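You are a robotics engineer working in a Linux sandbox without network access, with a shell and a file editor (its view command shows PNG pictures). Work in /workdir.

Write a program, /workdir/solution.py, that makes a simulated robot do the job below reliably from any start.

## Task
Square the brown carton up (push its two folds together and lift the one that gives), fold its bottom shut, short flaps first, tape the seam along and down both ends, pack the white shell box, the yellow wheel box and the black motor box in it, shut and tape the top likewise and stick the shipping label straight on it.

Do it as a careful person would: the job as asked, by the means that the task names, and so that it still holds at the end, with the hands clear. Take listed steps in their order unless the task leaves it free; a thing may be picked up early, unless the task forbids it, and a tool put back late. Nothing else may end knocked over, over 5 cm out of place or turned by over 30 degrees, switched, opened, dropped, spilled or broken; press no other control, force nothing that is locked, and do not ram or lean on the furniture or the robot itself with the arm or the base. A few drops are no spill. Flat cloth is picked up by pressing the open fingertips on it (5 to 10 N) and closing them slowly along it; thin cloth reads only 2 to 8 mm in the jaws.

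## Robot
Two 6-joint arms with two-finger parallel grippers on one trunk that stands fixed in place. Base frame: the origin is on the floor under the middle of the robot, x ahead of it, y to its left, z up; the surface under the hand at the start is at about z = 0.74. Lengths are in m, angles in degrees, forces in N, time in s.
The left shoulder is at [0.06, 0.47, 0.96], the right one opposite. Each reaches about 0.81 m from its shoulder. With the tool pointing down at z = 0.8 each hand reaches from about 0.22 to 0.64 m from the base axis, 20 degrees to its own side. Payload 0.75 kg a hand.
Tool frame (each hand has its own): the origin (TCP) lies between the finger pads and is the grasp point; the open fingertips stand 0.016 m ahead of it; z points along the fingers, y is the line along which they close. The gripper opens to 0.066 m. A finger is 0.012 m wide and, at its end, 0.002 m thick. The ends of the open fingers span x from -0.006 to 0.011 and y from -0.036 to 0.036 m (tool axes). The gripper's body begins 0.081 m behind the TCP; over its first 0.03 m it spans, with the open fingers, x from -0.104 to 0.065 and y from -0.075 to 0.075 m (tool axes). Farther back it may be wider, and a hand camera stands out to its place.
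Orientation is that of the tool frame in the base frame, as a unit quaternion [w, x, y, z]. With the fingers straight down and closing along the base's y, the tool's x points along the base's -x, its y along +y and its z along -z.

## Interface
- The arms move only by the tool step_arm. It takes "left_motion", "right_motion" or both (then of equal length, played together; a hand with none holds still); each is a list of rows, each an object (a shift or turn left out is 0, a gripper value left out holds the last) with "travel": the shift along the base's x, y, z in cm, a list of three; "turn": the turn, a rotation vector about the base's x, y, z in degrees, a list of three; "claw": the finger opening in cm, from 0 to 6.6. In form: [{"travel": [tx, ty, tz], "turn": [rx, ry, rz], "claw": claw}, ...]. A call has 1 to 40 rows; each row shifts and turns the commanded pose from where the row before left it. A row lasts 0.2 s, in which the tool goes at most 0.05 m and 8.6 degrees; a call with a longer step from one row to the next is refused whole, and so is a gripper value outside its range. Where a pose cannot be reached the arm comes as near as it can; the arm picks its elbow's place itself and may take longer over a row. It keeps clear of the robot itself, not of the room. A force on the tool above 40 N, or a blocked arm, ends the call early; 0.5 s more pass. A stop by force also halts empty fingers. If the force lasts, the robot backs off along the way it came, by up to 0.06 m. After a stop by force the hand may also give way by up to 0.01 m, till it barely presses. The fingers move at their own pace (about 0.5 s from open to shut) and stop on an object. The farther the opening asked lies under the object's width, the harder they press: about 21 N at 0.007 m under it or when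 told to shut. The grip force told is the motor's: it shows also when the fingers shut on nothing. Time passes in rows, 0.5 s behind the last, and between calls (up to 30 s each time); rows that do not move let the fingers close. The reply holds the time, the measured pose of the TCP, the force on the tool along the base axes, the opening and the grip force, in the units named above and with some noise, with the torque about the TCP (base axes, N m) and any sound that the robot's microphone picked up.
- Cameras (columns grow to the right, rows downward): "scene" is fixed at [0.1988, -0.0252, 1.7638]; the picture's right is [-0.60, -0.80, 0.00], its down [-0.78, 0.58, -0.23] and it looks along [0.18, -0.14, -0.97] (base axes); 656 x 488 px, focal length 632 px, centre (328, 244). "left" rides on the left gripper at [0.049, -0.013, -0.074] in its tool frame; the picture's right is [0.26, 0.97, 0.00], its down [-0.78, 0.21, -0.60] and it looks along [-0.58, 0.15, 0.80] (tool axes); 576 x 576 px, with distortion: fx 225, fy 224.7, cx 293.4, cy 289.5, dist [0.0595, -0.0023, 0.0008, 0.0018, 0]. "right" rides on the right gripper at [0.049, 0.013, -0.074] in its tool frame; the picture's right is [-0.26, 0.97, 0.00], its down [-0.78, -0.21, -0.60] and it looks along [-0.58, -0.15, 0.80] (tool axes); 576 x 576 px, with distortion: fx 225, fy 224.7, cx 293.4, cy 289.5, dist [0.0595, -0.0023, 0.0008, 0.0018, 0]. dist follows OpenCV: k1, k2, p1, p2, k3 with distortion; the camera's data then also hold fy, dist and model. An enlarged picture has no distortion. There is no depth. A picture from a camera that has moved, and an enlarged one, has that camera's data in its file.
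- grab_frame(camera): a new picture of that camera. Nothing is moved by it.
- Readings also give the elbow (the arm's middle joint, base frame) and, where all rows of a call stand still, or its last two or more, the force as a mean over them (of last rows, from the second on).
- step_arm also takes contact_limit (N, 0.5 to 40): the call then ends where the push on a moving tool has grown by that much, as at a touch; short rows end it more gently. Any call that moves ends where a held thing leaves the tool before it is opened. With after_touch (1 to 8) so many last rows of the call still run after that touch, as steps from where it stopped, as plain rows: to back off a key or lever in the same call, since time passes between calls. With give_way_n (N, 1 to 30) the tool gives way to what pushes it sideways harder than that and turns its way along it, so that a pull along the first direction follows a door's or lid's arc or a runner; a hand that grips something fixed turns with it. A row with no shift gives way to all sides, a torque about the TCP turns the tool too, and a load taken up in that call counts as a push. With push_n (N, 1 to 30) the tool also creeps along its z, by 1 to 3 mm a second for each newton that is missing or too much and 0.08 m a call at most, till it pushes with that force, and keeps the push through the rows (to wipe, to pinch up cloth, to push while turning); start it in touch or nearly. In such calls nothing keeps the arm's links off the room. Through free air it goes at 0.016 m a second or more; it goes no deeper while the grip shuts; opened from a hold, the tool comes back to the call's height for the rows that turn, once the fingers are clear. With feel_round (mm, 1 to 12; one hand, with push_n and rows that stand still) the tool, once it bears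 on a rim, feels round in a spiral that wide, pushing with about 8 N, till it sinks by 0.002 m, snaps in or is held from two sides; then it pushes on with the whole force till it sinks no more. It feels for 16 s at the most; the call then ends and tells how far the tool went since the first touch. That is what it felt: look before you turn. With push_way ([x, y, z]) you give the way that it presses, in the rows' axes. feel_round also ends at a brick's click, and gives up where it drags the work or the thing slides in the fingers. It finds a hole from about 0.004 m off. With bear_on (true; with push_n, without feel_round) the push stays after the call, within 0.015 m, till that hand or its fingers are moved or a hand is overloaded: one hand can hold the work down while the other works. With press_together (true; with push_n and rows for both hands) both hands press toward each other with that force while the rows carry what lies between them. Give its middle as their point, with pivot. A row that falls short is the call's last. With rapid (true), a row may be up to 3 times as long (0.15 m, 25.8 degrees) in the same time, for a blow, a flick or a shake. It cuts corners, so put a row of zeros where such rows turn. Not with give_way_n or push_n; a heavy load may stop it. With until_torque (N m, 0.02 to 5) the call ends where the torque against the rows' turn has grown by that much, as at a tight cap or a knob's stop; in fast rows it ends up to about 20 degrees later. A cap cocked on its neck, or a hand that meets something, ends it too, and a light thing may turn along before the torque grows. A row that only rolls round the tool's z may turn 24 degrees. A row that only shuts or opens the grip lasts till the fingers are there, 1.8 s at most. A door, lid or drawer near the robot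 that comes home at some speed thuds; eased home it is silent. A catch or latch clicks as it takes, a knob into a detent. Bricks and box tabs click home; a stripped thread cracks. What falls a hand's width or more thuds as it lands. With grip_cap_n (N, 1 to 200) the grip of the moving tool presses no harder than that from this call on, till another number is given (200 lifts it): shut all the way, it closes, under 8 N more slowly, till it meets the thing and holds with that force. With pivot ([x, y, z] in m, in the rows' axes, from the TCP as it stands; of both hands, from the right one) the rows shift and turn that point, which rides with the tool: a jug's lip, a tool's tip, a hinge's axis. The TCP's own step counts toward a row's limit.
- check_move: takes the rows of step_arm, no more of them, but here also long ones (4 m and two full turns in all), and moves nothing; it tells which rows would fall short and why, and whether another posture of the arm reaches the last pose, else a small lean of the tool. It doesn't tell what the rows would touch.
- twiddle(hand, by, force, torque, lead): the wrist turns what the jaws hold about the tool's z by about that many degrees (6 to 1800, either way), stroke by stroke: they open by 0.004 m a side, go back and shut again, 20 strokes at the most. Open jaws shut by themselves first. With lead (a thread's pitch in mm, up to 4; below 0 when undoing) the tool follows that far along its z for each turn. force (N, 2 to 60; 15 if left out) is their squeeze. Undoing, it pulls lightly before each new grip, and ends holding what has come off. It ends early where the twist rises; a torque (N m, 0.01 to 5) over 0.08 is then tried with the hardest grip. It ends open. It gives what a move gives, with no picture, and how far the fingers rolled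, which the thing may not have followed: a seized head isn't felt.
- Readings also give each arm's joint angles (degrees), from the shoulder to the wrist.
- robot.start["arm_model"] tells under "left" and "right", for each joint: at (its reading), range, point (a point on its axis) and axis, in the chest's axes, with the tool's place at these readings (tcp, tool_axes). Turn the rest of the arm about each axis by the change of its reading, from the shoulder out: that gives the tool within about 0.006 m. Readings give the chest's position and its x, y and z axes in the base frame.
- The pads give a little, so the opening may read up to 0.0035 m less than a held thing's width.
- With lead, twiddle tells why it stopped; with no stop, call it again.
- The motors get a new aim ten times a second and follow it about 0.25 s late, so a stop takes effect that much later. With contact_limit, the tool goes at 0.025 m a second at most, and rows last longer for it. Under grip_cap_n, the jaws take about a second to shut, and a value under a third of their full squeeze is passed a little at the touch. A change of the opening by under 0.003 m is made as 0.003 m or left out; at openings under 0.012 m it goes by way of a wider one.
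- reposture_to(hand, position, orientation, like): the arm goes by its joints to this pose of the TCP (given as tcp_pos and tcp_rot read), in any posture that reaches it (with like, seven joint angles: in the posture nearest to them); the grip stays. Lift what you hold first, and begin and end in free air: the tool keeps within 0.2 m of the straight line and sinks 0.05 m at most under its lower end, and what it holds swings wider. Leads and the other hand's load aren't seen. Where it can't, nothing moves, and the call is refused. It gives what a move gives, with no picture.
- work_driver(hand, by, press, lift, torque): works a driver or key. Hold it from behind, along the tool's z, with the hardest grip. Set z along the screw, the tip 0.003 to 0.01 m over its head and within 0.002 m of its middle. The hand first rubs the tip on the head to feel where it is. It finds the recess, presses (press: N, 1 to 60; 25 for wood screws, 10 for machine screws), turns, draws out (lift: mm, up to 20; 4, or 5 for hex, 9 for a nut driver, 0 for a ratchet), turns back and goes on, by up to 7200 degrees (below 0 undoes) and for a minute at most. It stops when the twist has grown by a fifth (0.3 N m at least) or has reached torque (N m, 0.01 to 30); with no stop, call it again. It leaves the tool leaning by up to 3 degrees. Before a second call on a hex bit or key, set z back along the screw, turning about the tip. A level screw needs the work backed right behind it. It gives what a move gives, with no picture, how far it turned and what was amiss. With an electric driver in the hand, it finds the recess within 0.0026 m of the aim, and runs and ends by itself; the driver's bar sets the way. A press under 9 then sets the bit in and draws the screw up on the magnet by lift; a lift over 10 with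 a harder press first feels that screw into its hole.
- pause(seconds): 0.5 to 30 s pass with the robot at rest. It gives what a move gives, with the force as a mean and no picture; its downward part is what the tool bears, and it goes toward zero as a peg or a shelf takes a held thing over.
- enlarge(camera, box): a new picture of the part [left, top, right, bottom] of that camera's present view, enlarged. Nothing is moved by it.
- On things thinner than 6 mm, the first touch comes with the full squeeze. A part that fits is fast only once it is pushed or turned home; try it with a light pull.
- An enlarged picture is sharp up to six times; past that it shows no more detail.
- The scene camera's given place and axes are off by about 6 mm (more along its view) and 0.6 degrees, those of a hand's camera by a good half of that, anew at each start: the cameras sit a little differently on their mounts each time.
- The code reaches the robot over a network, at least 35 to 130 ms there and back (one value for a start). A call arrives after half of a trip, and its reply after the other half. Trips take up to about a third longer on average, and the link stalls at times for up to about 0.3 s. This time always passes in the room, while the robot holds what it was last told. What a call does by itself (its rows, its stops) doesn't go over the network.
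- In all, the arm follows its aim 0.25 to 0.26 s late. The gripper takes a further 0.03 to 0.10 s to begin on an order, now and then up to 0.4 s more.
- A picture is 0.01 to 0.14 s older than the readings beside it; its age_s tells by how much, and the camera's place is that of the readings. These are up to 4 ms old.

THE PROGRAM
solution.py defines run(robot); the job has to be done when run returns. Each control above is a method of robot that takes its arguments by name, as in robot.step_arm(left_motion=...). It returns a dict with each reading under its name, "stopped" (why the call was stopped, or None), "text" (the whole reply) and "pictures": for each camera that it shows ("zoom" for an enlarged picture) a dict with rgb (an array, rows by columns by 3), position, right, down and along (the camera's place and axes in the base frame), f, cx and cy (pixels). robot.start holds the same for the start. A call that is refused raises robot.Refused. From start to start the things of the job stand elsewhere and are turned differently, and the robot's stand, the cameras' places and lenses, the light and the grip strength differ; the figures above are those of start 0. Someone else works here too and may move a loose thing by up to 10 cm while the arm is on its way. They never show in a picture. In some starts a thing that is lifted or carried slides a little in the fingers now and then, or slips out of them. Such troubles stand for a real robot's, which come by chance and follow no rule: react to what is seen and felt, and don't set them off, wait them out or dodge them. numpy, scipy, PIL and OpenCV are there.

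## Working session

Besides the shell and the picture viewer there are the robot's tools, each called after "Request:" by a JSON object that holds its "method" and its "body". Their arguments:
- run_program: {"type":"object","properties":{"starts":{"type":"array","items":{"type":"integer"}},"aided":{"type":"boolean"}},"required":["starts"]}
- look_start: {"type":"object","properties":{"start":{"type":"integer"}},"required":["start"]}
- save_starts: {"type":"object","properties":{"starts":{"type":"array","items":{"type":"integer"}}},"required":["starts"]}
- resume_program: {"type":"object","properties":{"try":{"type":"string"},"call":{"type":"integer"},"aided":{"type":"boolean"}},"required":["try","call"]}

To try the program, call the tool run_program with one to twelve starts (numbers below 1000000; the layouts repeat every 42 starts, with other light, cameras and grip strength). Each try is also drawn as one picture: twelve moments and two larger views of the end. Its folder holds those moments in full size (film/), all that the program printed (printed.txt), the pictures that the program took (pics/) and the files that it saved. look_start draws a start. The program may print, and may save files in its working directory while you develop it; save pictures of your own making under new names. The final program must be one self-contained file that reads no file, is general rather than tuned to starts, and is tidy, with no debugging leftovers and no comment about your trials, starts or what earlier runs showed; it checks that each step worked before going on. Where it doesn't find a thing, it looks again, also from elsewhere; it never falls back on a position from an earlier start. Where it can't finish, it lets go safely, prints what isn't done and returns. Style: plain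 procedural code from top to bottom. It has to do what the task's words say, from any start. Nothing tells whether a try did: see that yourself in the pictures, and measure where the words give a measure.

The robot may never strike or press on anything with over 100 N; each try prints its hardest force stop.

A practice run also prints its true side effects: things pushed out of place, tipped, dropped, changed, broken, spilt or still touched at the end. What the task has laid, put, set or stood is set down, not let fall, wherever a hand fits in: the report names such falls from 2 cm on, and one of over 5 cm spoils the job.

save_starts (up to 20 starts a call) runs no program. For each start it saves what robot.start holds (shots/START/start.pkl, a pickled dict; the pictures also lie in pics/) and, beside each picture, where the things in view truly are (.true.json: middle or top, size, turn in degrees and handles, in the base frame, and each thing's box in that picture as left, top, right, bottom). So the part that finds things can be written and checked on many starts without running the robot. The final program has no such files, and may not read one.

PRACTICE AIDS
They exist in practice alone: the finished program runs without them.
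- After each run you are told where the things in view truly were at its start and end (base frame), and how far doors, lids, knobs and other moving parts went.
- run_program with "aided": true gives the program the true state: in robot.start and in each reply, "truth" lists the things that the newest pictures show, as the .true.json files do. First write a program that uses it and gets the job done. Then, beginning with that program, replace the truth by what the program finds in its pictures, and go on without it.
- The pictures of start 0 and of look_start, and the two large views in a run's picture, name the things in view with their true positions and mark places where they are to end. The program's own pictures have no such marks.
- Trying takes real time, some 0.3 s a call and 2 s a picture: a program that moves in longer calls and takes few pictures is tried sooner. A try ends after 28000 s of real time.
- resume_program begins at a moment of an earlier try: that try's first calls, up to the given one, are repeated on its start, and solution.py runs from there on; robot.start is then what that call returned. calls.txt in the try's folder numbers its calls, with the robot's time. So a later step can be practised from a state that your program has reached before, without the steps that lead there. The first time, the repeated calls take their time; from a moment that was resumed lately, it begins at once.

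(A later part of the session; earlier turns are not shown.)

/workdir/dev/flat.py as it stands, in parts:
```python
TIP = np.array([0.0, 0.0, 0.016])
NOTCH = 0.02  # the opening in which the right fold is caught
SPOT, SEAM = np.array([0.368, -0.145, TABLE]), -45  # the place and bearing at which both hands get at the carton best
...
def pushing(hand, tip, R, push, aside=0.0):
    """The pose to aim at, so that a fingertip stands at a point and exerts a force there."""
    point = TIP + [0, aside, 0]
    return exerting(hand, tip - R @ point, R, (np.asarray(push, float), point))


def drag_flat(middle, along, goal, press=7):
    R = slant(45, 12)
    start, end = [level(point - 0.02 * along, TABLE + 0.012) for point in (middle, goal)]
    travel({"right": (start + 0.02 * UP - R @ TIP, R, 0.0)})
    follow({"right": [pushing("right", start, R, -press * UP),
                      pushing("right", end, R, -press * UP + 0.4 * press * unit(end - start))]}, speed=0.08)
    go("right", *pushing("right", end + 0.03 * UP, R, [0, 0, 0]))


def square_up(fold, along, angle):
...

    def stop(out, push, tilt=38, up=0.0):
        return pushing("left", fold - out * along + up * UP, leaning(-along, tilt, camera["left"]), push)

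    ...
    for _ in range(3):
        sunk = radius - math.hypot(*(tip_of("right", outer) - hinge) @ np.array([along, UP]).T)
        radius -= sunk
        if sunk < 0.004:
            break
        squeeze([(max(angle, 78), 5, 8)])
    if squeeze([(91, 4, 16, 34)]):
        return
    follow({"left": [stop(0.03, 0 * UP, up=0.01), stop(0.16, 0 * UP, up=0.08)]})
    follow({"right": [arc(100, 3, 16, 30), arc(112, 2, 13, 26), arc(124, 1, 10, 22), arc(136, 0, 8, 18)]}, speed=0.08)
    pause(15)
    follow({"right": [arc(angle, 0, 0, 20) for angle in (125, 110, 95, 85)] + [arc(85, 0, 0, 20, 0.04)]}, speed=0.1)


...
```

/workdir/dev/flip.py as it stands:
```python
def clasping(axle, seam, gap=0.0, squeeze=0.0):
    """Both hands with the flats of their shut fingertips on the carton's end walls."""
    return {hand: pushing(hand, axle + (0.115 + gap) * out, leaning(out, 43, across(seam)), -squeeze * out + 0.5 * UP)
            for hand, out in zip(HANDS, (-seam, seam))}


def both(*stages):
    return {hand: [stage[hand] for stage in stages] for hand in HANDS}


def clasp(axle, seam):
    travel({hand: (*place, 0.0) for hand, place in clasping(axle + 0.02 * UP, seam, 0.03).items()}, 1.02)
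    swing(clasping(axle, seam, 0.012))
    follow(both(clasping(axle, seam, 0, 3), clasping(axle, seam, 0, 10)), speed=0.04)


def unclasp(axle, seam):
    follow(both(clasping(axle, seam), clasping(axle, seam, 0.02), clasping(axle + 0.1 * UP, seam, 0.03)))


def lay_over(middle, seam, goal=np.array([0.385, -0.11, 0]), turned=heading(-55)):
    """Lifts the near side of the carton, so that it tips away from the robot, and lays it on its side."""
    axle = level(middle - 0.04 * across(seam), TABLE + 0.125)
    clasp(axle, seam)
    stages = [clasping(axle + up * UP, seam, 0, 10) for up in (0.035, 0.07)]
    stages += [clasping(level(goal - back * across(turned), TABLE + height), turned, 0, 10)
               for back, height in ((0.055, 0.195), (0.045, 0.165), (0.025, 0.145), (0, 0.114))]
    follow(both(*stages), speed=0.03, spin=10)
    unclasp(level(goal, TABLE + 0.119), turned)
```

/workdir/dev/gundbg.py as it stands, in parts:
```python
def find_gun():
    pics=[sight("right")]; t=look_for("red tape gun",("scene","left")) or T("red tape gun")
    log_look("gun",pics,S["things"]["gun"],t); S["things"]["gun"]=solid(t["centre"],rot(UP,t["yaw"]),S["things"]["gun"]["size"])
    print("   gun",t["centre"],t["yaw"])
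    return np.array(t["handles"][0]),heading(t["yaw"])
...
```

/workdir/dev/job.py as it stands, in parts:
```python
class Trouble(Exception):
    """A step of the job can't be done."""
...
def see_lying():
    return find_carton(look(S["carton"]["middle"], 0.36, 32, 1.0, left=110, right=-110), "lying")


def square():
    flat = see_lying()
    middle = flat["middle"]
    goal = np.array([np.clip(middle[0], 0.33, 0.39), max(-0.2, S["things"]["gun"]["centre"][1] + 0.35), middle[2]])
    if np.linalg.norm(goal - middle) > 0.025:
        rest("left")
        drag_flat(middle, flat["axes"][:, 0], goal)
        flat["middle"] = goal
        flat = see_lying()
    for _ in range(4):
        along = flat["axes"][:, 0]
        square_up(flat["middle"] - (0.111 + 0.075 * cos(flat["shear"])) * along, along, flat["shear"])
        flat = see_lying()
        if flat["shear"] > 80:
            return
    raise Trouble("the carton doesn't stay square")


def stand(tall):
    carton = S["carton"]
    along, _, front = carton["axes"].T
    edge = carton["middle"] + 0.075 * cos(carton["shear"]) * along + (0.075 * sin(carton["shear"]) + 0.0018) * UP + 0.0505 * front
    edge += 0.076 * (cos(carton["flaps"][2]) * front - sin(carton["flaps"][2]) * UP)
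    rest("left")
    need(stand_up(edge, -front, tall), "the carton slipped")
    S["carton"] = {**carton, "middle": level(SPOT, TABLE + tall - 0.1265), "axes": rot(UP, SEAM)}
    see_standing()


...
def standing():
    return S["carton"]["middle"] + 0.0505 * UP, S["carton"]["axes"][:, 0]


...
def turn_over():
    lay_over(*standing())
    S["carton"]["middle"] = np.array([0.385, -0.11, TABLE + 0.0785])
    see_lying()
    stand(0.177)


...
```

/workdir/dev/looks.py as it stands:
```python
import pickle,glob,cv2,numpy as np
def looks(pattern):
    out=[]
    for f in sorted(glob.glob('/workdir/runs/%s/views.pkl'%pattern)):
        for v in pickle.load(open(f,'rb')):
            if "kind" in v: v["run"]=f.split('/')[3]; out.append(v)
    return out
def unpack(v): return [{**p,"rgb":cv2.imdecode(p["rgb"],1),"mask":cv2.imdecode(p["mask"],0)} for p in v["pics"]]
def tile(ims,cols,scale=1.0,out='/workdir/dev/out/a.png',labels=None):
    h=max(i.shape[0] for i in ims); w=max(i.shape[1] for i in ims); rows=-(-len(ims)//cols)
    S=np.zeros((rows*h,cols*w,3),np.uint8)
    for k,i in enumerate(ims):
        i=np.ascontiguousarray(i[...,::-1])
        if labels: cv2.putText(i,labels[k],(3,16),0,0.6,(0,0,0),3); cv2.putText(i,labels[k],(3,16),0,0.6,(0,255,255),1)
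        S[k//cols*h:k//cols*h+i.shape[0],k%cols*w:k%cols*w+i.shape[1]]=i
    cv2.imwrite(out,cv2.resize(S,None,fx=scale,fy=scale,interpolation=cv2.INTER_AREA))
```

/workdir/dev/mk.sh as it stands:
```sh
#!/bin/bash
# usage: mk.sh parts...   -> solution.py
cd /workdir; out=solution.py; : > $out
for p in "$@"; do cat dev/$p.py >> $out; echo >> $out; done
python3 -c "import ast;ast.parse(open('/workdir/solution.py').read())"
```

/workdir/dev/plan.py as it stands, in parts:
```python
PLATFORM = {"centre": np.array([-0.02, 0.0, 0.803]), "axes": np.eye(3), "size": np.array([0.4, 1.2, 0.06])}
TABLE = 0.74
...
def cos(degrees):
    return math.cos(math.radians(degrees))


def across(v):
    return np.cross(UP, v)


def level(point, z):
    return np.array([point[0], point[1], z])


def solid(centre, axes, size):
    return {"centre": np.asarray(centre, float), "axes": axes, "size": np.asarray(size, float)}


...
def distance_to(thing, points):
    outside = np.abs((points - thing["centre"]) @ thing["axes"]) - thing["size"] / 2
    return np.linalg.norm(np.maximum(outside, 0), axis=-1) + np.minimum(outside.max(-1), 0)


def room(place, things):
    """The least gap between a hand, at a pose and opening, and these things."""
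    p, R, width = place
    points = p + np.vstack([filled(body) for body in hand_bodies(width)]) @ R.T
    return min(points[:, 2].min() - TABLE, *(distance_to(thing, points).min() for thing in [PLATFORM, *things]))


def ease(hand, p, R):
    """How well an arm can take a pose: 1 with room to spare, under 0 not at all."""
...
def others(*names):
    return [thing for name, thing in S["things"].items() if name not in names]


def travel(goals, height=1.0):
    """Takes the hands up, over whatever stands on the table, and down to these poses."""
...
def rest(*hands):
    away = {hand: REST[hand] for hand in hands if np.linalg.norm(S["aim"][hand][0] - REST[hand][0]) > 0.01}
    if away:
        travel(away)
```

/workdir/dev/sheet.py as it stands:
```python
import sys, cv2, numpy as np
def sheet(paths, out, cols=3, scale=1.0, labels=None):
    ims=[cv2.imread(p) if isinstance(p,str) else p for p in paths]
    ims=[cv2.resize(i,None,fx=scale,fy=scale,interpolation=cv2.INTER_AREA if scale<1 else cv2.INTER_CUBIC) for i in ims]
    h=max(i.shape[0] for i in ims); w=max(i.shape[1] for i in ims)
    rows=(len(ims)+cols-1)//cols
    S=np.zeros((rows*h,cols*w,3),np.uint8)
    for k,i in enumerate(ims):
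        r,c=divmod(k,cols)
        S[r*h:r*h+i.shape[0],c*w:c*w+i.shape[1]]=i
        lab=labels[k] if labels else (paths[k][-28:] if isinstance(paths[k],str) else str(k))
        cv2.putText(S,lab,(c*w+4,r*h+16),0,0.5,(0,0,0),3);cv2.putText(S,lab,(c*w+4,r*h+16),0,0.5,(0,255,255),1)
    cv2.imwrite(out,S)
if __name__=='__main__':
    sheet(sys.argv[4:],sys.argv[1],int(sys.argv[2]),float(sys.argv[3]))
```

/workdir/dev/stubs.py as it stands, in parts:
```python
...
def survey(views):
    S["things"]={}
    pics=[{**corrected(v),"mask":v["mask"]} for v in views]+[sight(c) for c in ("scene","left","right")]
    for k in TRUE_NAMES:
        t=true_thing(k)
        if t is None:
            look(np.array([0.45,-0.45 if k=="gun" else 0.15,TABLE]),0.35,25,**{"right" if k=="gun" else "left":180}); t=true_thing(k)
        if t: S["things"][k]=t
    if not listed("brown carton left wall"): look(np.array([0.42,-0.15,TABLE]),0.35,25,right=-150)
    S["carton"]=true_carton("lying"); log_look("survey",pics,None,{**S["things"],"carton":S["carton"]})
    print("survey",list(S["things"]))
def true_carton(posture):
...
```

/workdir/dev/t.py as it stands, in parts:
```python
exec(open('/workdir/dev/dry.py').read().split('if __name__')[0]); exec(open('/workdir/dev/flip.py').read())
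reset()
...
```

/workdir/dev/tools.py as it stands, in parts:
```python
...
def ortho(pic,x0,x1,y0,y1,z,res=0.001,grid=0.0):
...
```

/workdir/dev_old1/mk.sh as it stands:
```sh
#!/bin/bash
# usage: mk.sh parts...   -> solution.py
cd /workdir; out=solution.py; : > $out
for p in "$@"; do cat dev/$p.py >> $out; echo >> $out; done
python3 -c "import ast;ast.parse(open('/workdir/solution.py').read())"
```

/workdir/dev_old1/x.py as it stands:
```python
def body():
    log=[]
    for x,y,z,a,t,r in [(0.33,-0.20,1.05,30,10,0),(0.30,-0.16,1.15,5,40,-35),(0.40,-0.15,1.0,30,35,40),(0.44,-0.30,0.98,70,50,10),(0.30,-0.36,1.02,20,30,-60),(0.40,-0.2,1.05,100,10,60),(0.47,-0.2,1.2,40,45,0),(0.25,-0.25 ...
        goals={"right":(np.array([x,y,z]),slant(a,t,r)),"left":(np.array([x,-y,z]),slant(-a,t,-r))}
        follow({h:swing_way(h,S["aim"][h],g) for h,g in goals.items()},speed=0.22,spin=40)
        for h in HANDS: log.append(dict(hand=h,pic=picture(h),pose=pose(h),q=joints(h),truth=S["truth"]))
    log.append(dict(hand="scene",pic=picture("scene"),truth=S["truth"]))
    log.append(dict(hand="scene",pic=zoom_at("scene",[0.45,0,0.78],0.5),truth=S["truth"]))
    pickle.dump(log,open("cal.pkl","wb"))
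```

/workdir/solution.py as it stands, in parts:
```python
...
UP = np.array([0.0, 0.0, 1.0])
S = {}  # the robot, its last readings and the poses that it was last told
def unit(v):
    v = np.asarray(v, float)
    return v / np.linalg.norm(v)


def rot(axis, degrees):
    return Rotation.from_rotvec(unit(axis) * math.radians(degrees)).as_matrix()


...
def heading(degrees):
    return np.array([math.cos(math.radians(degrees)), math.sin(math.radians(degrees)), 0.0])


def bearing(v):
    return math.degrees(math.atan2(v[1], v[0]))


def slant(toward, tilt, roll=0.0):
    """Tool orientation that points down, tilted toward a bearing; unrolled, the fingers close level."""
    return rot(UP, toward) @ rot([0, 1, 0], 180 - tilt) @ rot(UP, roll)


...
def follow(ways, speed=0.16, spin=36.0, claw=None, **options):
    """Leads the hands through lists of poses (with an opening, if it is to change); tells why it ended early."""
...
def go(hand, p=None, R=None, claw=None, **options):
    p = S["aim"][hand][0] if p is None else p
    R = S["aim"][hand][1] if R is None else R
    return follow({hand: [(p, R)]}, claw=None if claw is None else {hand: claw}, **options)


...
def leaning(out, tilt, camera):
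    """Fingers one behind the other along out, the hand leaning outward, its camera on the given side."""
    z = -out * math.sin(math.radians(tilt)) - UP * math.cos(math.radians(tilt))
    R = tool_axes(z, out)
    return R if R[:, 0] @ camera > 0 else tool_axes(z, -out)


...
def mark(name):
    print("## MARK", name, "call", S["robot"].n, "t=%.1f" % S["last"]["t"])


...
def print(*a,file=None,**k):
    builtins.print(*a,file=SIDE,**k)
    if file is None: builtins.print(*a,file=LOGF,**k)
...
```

```bash
cd /workdir && python3 - <<'E'
s=open('dev/flip.py').read()
s=s[:s.index("def lay_over")]+'''def lay_over(middle, seam, goal):
    """Lifts the near side of the carton, so that it tips away from the robot, and lays it on its side."""
    axle, turned = level(middle - 0.04 * across(seam), TABLE + 0.125), heading(SEAM)
    clasp(axle, seam)
    stages = [clasping(axle + 0.012 * across(seam) + 0.03 * UP, seam, 0, 10)]
    stages += [clasping(level(goal - back * across(turned), TABLE + height), turned, 0, 10)
               for back, height in ((0.04, 0.197), (0.035, 0.165), (0.02, 0.145), (0, 0.114))]
    follow(both(*stages), speed=0.03, spin=10)
    unclasp(level(goal, TABLE + 0.119), turned)
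'''
open('dev/flip.py','w').write(s)

s=open('dev/flat.py').read()
a=s.index("def drag_flat"); b=s.index("    def stop(out")
s=s[:a]+'''def drag(*points):
    """Slides the flat carton by a fingertip pressed on it."""
    R = slant(45, 12)
    points = [level(point, TABLE + 0.012) for point in points]
    travel({"right": (points[0] + 0.02 * UP - R @ TIP, R, 0.0)}, 0.88)
    way = [pushing("right", two, R, 2.8 * unit(two - one) - 7 * UP) for one, two in zip(points, points[1:])]
    follow({"right": [pushing("right", points[0], R, -7 * UP)] + way}, speed=0.06)
    go("right", *pushing("right", points[-1] + 0.03 * UP, R, 0 * UP))


def drag_flat(middle, along, goal, yaw):
    """Pulls the flat carton by its middle, and then swings its right end round."""
    turn = yaw - bearing(along)
    pivot = goal - 0.1 * heading(yaw)
    if np.linalg.norm(level(pivot + 0.1 * along - middle, 0)) > 0.006:
        drag(middle - 0.02 * along, pivot + 0.08 * along)
    if abs(turn) > 2:
        drag(*[pivot + 0.24 * rot(UP, turn * share) @ along for share in (0, 0.33, 0.67, 1)])


def left_fold(middle, along, shear):
    """Where the left hand stops the carton, a little toward the robot from the middle of the fold."""
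    return level(middle - (0.111 + 0.075 * cos(shear)) * along - 0.03 * across(along), TABLE + 0.002)


def camera_sides(fold, along):
    sides = (across(along), -across(along))
    return {"left": max(sides, key=lambda side: ease("left", fold, leaning(-along, 38, side))),
            "right": max(sides[::-1], key=lambda side: ease("right", fold + 0.219 * along, leaning(along, 38, side)))}


def suits_squaring(middle, yaw):
    """How well the hands get at a flat carton that lies there, and how free it is to rise: 1 at best."""
    along = heading(yaw)
    fold = left_fold(middle, along, 0)
    camera, things = camera_sides(fold, along), others()
    worths = [1.0]
    for hand, out, tip, tilt in (("left", -along, fold, 45), ("left", -along, fold - 0.015 * along, 38),
                                 ("left", -along, fold - 0.06 * along + 0.06 * UP, 38), ("right", along, fold + 0.387 * along, 38)):
        R = leaning(out, tilt, camera[hand])
        worths += [ease(hand, tip - R @ TIP, R) / 0.6, room((tip - R @ TIP, R, 0.02), things, False) / 0.02]
    ends = np.linspace(-0.097, 0.157, 12)[:, None, None] * across(along)
    sweep = np.linspace(0, 1, 12)[:, None] * np.array([0.372 * along, 0.153 * UP, 0.108 * (UP - along)])[:, None]
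    points = (fold + ends + sweep.reshape(-1, 3)).reshape(-1, 3)
    return min(*worths, *((distance_to(thing, points).min() + 0.004) / 0.02 for thing in [PLATFORM, *things]))


def place_for_squaring():
    def liking(place):
        (x, y, _), yaw = place
        return -2 * abs(x - 0.375) - abs(y + 0.16) / 2 - abs(yaw + 92) / 100

    places = [(np.array([x, y, TABLE]), yaw) for x in (0.32, 0.335, 0.35, 0.375) for y in np.arange(-0.24, -0.03, 0.015)
              for yaw in (-86, -91, -96)]
    best, most = None, -9.0
    for place in sorted(places, key=liking, reverse=True):
        worth = suits_squaring(*place) + liking(place) if 1 + liking(place) > most else most
        if worth > most:
            best, most = place, worth
    return best


def square_up(middle, along, angle):
    """Pushes the two folds together and lifts the right one over, so far that the carton springs back square."""
    fold = left_fold(middle, along, angle)
    hinge, radius = fold + 0.219 * along, 0.149
    camera = camera_sides(fold, along)
    outer = np.sign(leaning(along, 38, camera["right"])[:, 1] @ along) * NOTCH / 2

'''+s[b:]
s=s.replace('''[stop(0.03, 0 * UP, up=0.01), stop(0.16, 0 * UP, up=0.08)]''','''[stop(0.03, 0 * UP, up=0.01), stop(0.06, 0 * UP, up=0.06), stop(0.16, 0 * UP, up=0.13)]''')
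open('dev/flat.py','w').write(s)

s=open('dev/plan.py').read()
s=s.replace('''def room(place, things):
    """The least gap between a hand, at a pose and opening, and these things."""''','''def room(place, things, table=True):
    """The least gap between a hand, at a pose and opening, and these things."""''').replace("min(points[:, 2].min() - TABLE, *(","min(points[:, 2].min() - TABLE if table else 1, *(")
open('dev/plan.py','w').write(s)

s=open('dev/job.py').read()
a=s.index("def square():"); b=s.index("def stand(tall)")
s=s[:a]+'''def square():
    goal, yaw = place_for_squaring()
    enough = min(0.7, suits_squaring(goal, yaw) - 0.25)
    print("   goal", goal, yaw, suits_squaring(goal, yaw))
    flat = see_lying()
    for _ in range(4):
        middle, along = flat["middle"], flat["axes"][:, 0]
        if np.linalg.norm(middle - goal) < 0.03 and suits_squaring(middle, bearing(along)) > enough:
            break
        rest("left")
        drag_flat(middle, along, goal, yaw)
        S["carton"] = {**flat, "middle": level(goal, middle[2]), "axes": rot(UP, yaw - bearing(along)) @ flat["axes"]}
        flat = see_lying()
    mark("placed")
    for _ in range(3):
        square_up(flat["middle"], flat["axes"][:, 0], flat["shear"])
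        flat = see_lying()
        if flat["shear"] > 80:
            return
    raise Trouble("the carton doesn't stay square")


'''+s[b:]
s=s.replace('''    lay_over(*standing())
    S["carton"]["middle"] = np.array([0.385, -0.11, TABLE + 0.0785])''','''    goal = np.array([0.395, -0.105, TABLE + 0.0785])
    lay_over(*standing(), goal)
    S["carton"] = {**S["carton"], "middle": goal, "axes": rot(UP, SEAM) @ rot([1, 0, 0], 90), "flaps": np.zeros(4)}''')
open('dev/job.py','w').write(s)

s=open('dev/stubs.py').read()
s=s.replace('''        if t: S["things"][k]=t
''','''        if t: S["things"][k]=t
    g=S["things"].pop("gun"); S["gun_lying"]=g; A=g["axes"]; h=g["centre"]+A@[-0.094,-0.018,0]
    S["things"]["handle"]=solid(h,A,(0.13,0.024,0.03)); S["things"]["roll"]=solid(h+A@[0.13,0.027,0],A,(0.1,0.1,0.058))
''').replace('''{**S["things"],"carton":S["carton"]}''','''{**S["things"],"carton":S["carton"],"gun":g}''')
open('dev/stubs.py','w').write(s)
s=open('dev/gundbg.py').read().replace('S["things"]["gun"]','S["gun_lying"]'); open('dev/gundbg.py','w').write(s)
s=open('dev/job.py').read().replace('S["things"]["gun"]','S["gun_lying"]'); open('dev/job.py','w').write(s)
E
echo "FRESH=False" > dev/x.py; bash dev/b.sh; grep -c . solution.py; python3 - <<'E'
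import sys; sys.path.insert(0,'/workdir/dev')
from looks import *
L=looks('098_start28'); print([(v["kind"],v["step"],v["call"],v["things"]["black"]["centre"].round(3).tolist() if v["kind"]=="box" else "") for v in L if v["kind"]!="held"])
for v in L:
    for t in v["truth"]:
        if t["name"]=="black motor box": print(v["call"],t["centre"],t["tilt"],end="; ")
E
```

```text
1345
[('survey', 'bearings', 41, ''), ('box', 'clear', 47, [0.511, 0.085, 0.758]), ('box', 'clear', 59, [0.511, 0.085, 0.758]), ('box', 'clear', 62, [0.511, 0.085, 0.758]), ('box', 'clear', 72, [0.511, 0.085, 0.758]), ('box', 'clear', 76, [0.511, 0.085, 0.758]), ('box', 'clear', 88, [0.1, 0.0, 0.851]), ('carton', 'square', 93, ''), ('carton', 'square', 110, ''), ('carton', 'stand', 130, ''), ('carton', 'shut', 142, ''), ('carton', 'shut', 162, ''), ('carton', 'shut', 181, ''), ('carton', 'shut', 197, ''), ('gun', 'tape', 206, ''), ('gun', 'tape', 276, ''), ('carton', 'tape', 281, ''), ('carton', 'turn', 293, '')]
41 [0.516, 0.085, 0.758] 0; 47 [0.516, 0.085, 0.758] 0; 59 [0.516, 0.085, 0.758] 0; 62 [0.516, 0.085, 0.758] 0; 72 [0.516, 0.085, 0.758] 0; 76 [0.516, 0.085, 0.758] 0; 88 [0.099, -0.008, 0.851] 0; 93 [0.099, -0.008, 0.851] 0; 110 [0.099, -0.008, 0.851] 0; 130 [0.131, -0.012, 0.854] 90; 142 [0.131, -0.012, 0.854] 90; 162 [0.131, -0.012, 0.854] 90; 181 [0.131, -0.012, 0.854] 90; 197 [0.131, -0.012, 0.854] 90; 206 [0.131, -0.012, 0.854] 90; 218 [0.131, -0.012, 0.854] 90; 221 [0.131, -0.012, 0.854] 90; 223 [0.131, -0.012, 0.854] 90; 233 [0.131, -0.012, 0.854] 90; 235 [0.131, -0.012, 0.854] 90; 238 [0.131, -0.012, 0.854] 90; 240 [0.131, -0.012, 0.854] 90; 242 [0.131, -0.012, 0.854] 90; 244 [0.131, -0.012, 0.854] 90; 247 [0.131, -0.012, 0.854] 90; 249 [0.131, -0.012, 0.854] 90; 251 [0.131, -0.012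, 0.854] 90; 253 [0.131, -0.012, 0.854] 90; 261 [0.131, -0.012, 0.854] 90; 276 [0.131, -0.012, 0.854] 90; 281 [0.131, -0.012, 0.854] 90; 293 [0.131, -0.012, 0.854] 90; 
```

```bash
cd /workdir && sed -i 's/^PARKING = .*/PARKING = {"white": (-0.115, 0.0), "yellow": (-0.02, 0.042), "black": (-0.02, -0.068)}  # on the platform, where both arms reach/' dev/boxes.py && cat /tmp/pk2.py | head -40; python3 - <<'E'
import sys; sys.path.insert(0,'/workdir/dev')
from looks import *
L=looks('098_start28'); ims=[unpack(L[i])[0]["rgb"] for i in (2,6)]+[p["rgb"] for i in (9,10) for p in unpack(L[i])]
tile(ims,3,0.9)
E
```

```text
exec(open('/workdir/dev/dry.py').read().split('if __name__')[0])
import sys; sys.path.insert(0,'/workdir/dev')
from tools import truth
NAMES={"white":"white shell box","yellow":"yellow wheel box","black":"black motor box"}
def parked(name,yaw=90):
    size=BOX_SIZES[name]; return solid([*PARKING[name],0.833+size[2]/2],rot(UP,yaw),size)
def tell(plan,name):
    if plan is None: return "NONE"
    hand,hold,goal=plan; box=S["things"][name]
    a=held_at(box,hold); b=held_at(goal,hold)
    return "%s c%.2f lean%.0f off%.0f r%.0f e%.1f/%.1f"%(hand[0],hold[0],math.degrees(math.asin(abs(hold[2][2,1]))),1000*(hold[1]+hold[2]@TIP)[0],1000*room((*a,jaws_for(box,0.024)),others(name)),ease(hand,*a),ease(hand,*b))
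def layout(s):
    T=truth(s)
    if s+42<60: T={**truth(s+42),**T}
    S["things"]={n:solid(T[m]["centre"],rot(UP,T[m]["yaw"]),BOX_SIZES[n]) for n,m in NAMES.items() if m in T}
    if "label feeder" in T:
        f=T["label feeder"]; A=rot(UP,f["yaw"]); S["things"]["feeder"]=solid(f["centre"],A,[0.12,0.118,0.075]); S["things"]["label"]=solid(f["centre"]+A@[0,-0.042,0.038],A,[0.06,0.09,0.02])
for x,y,b in [(0.362,-0.138,-44.6),(0.39,-0.13,-42),(0.37,-0.165,-42),(0.37,-0.13,-52),(0.37,-0.13,-36)]:
    rim=np.array([x,y,0.841]); X=heading(b); S["things"]={n:parked(n) for n in NAMES}; out=[]
    for n in ("black","yellow","white"):
        plan=plan_move(n,berths(n,rim,X),["right"],boards(rim,X,51)); out.append(tell(plan,n))
        if plan:
            pl=held_at(plan[2],plan[1]); out.append("R%.4f"%room((*pl,BOX_SIZES[n][1]+0.012),boards(rim,X,51))); S["things"][n]=plan[2]
    print(out)
for s in range(42):
    layout(s)
    out=[]; todo=[n for n in NAMES if n in S["things"]]; miss_=3-len(todo); cost=0
    while todo:
        for n in todo:
            plan=plan_move(n,[parked(n,90),parked(n,-90)])
            if plan: break
        out.append(n[0]+":"+tell(plan,n)); todo.remove(n); S["things"][n]=parked(n); cost=max(cost,plan[1][0] if plan else 9)
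    if cost>=0.3 or miss_ or min(float(v) for o in out for v in o.split(" e")[-1].split("/"))<0.5: print(s,[o for o in out if "c0.00" not in o],miss_)
```

View /workdir/dev/out/a.png

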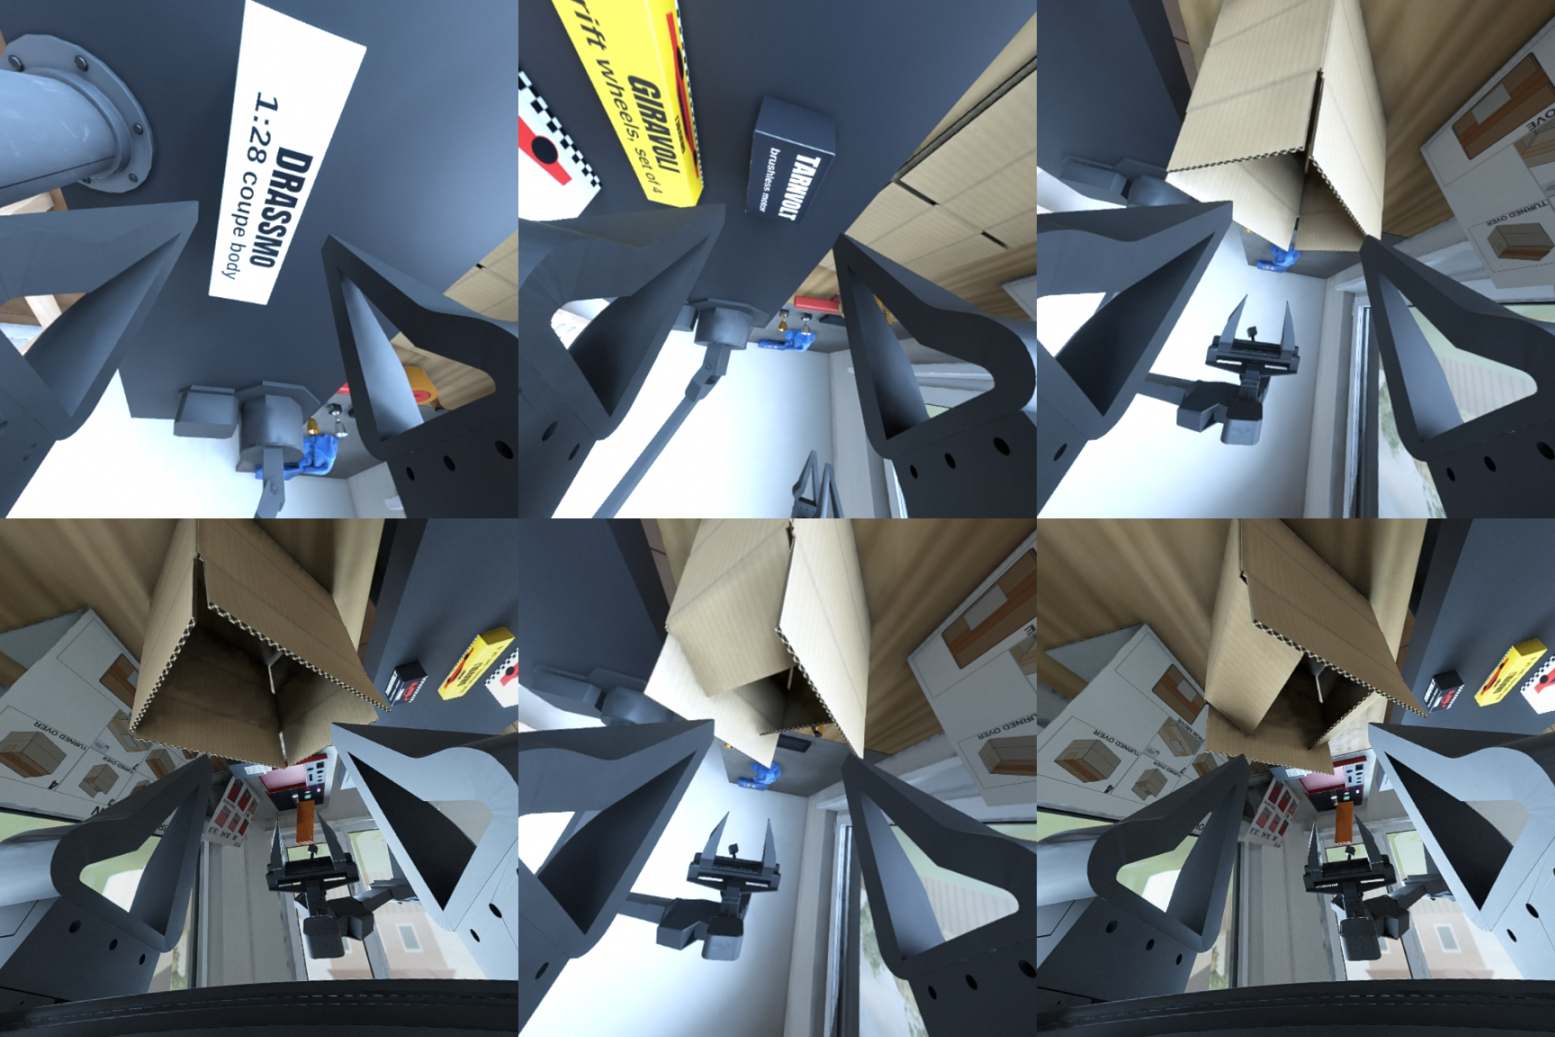

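```bash
cd /workdir && python3 - <<'E'
import sys; sys.path.insert(0,'/workdir/dev')
from looks import *
from tools import ortho
ims=[];lab=[]
for s in (0,32,5,16,28,19):
    L=[v for v in looks('098_start%d'%s) if v["kind"]=="box" and v["name"]=="white" and v["true"]["centre"][0]<0]
    p=unpack(L[0])[0]; ims.append(ortho(p,-0.32,0.2,-0.25,0.25,0.833,0.001,0.05)[...,::-1]); lab.append(str(s)); print(s,unpack(looks('098_start%d'%s)[0])[-3]["position"])
tile(ims,3,1.0,labels=lab)
E
```

```text
0 [ 0.2078 -0.0241  1.7646]
32 [0.1636 0.121  1.7771]
5 [0.3046 0.0602 1.7375]
16 [ 0.1905 -0.1927  1.7861]
28 [ 0.0554 -0.1097  2.061 ]
19 [ 0.2028 -0.1526  1.7415]
```

View /workdir/dev/out/a.png

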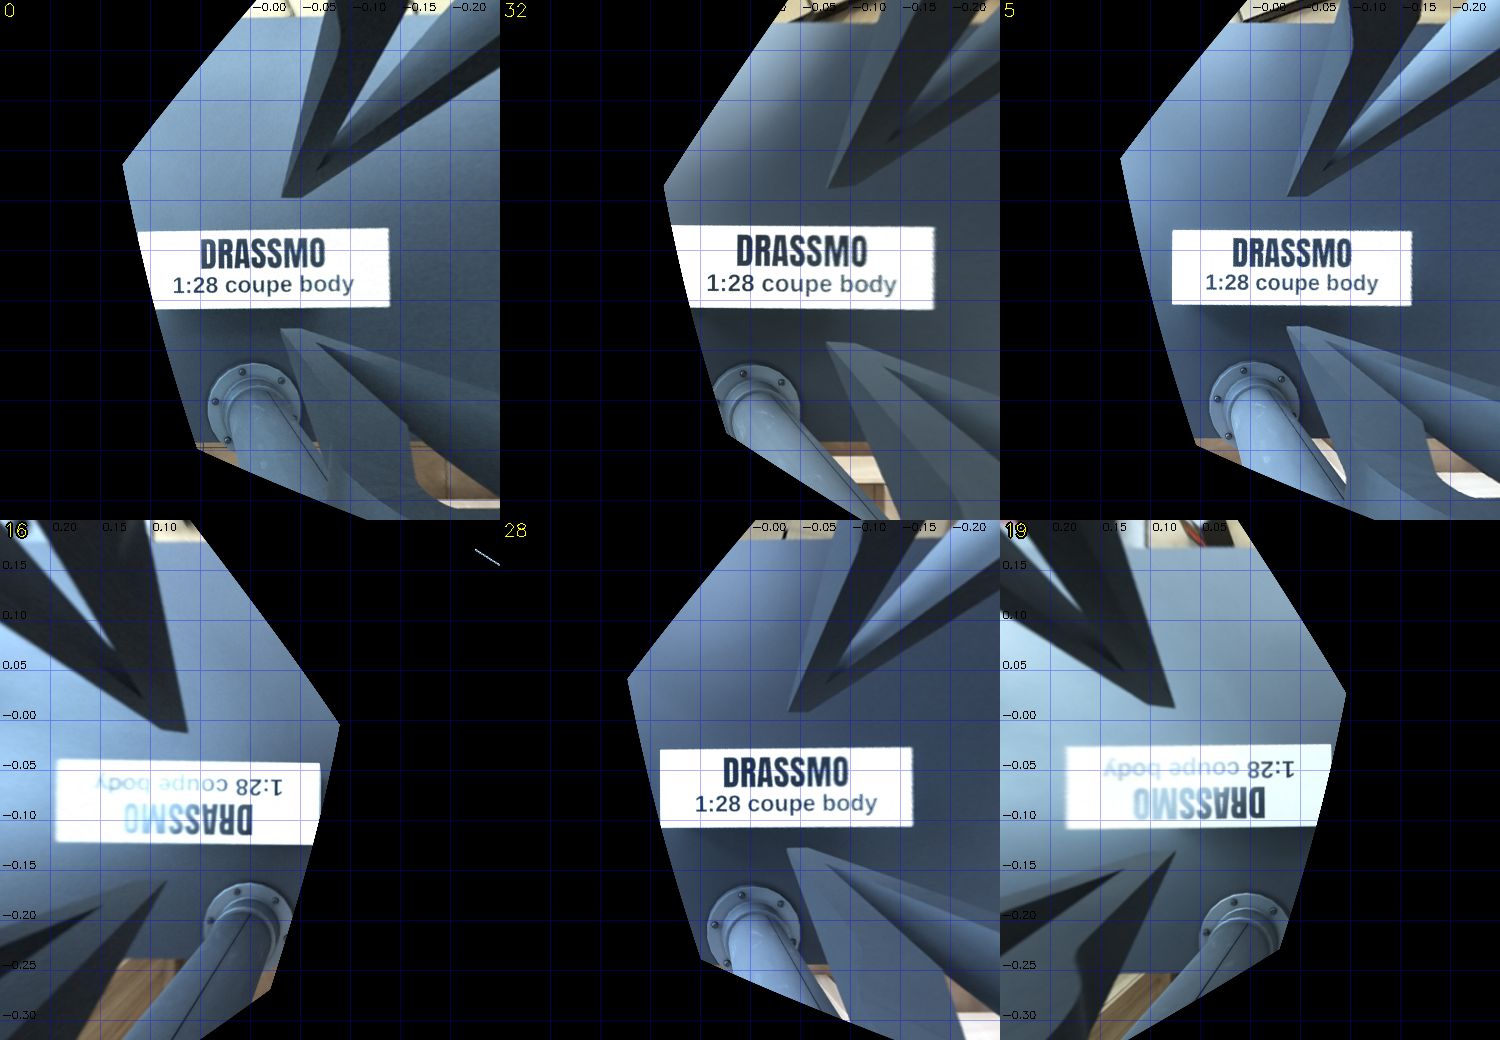

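```bash
cd /workdir; ls dev; wc -l dev/*.py; cat dev/b.sh; cat dev/x.py
```

```text
b.sh
boxes.py
cal.py
calt.py
close.py
core.py
dbg.py
drv.py
dry.py
flat.py
flip.py
geo.py
gundbg.py
ident.py
ik.py
job.py
kin.py
label.py
logs.py
look.py
looks.py
mk.sh
out
pack.py
plan.py
rd.py
sheet.py
stubs.py
t.py
tape.py
tools.py
v.sh
x.py
x_close.py
x_tape.py
   89 dev/boxes.py
  139 dev/cal.py
   22 dev/calt.py
   95 dev/close.py
  297 dev/core.py
  187 dev/dbg.py
   16 dev/drv.py
   71 dev/dry.py
  156 dev/flat.py
   31 dev/flip.py
   56 dev/geo.py
   21 dev/gundbg.py
   23 dev/ident.py
    9 dev/ik.py
  170 dev/job.py
   58 dev/kin.py
   44 dev/label.py
   21 dev/logs.py
   38 dev/look.py
   16 dev/looks.py
   54 dev/pack.py
   95 dev/plan.py
   11 dev/rd.py
   15 dev/sheet.py
   81 dev/stubs.py
    4 dev/t.py
  142 dev/tape.py
   30 dev/tools.py
    1 dev/x.py
   19 dev/x_close.py
   41 dev/x_tape.py
 2052 total
#!/bin/bash
cd /workdir; bash dev/mk.sh core kin plan close cal look boxes flat tape flip pack label job dbg gundbg stubs x
FRESH=False
```

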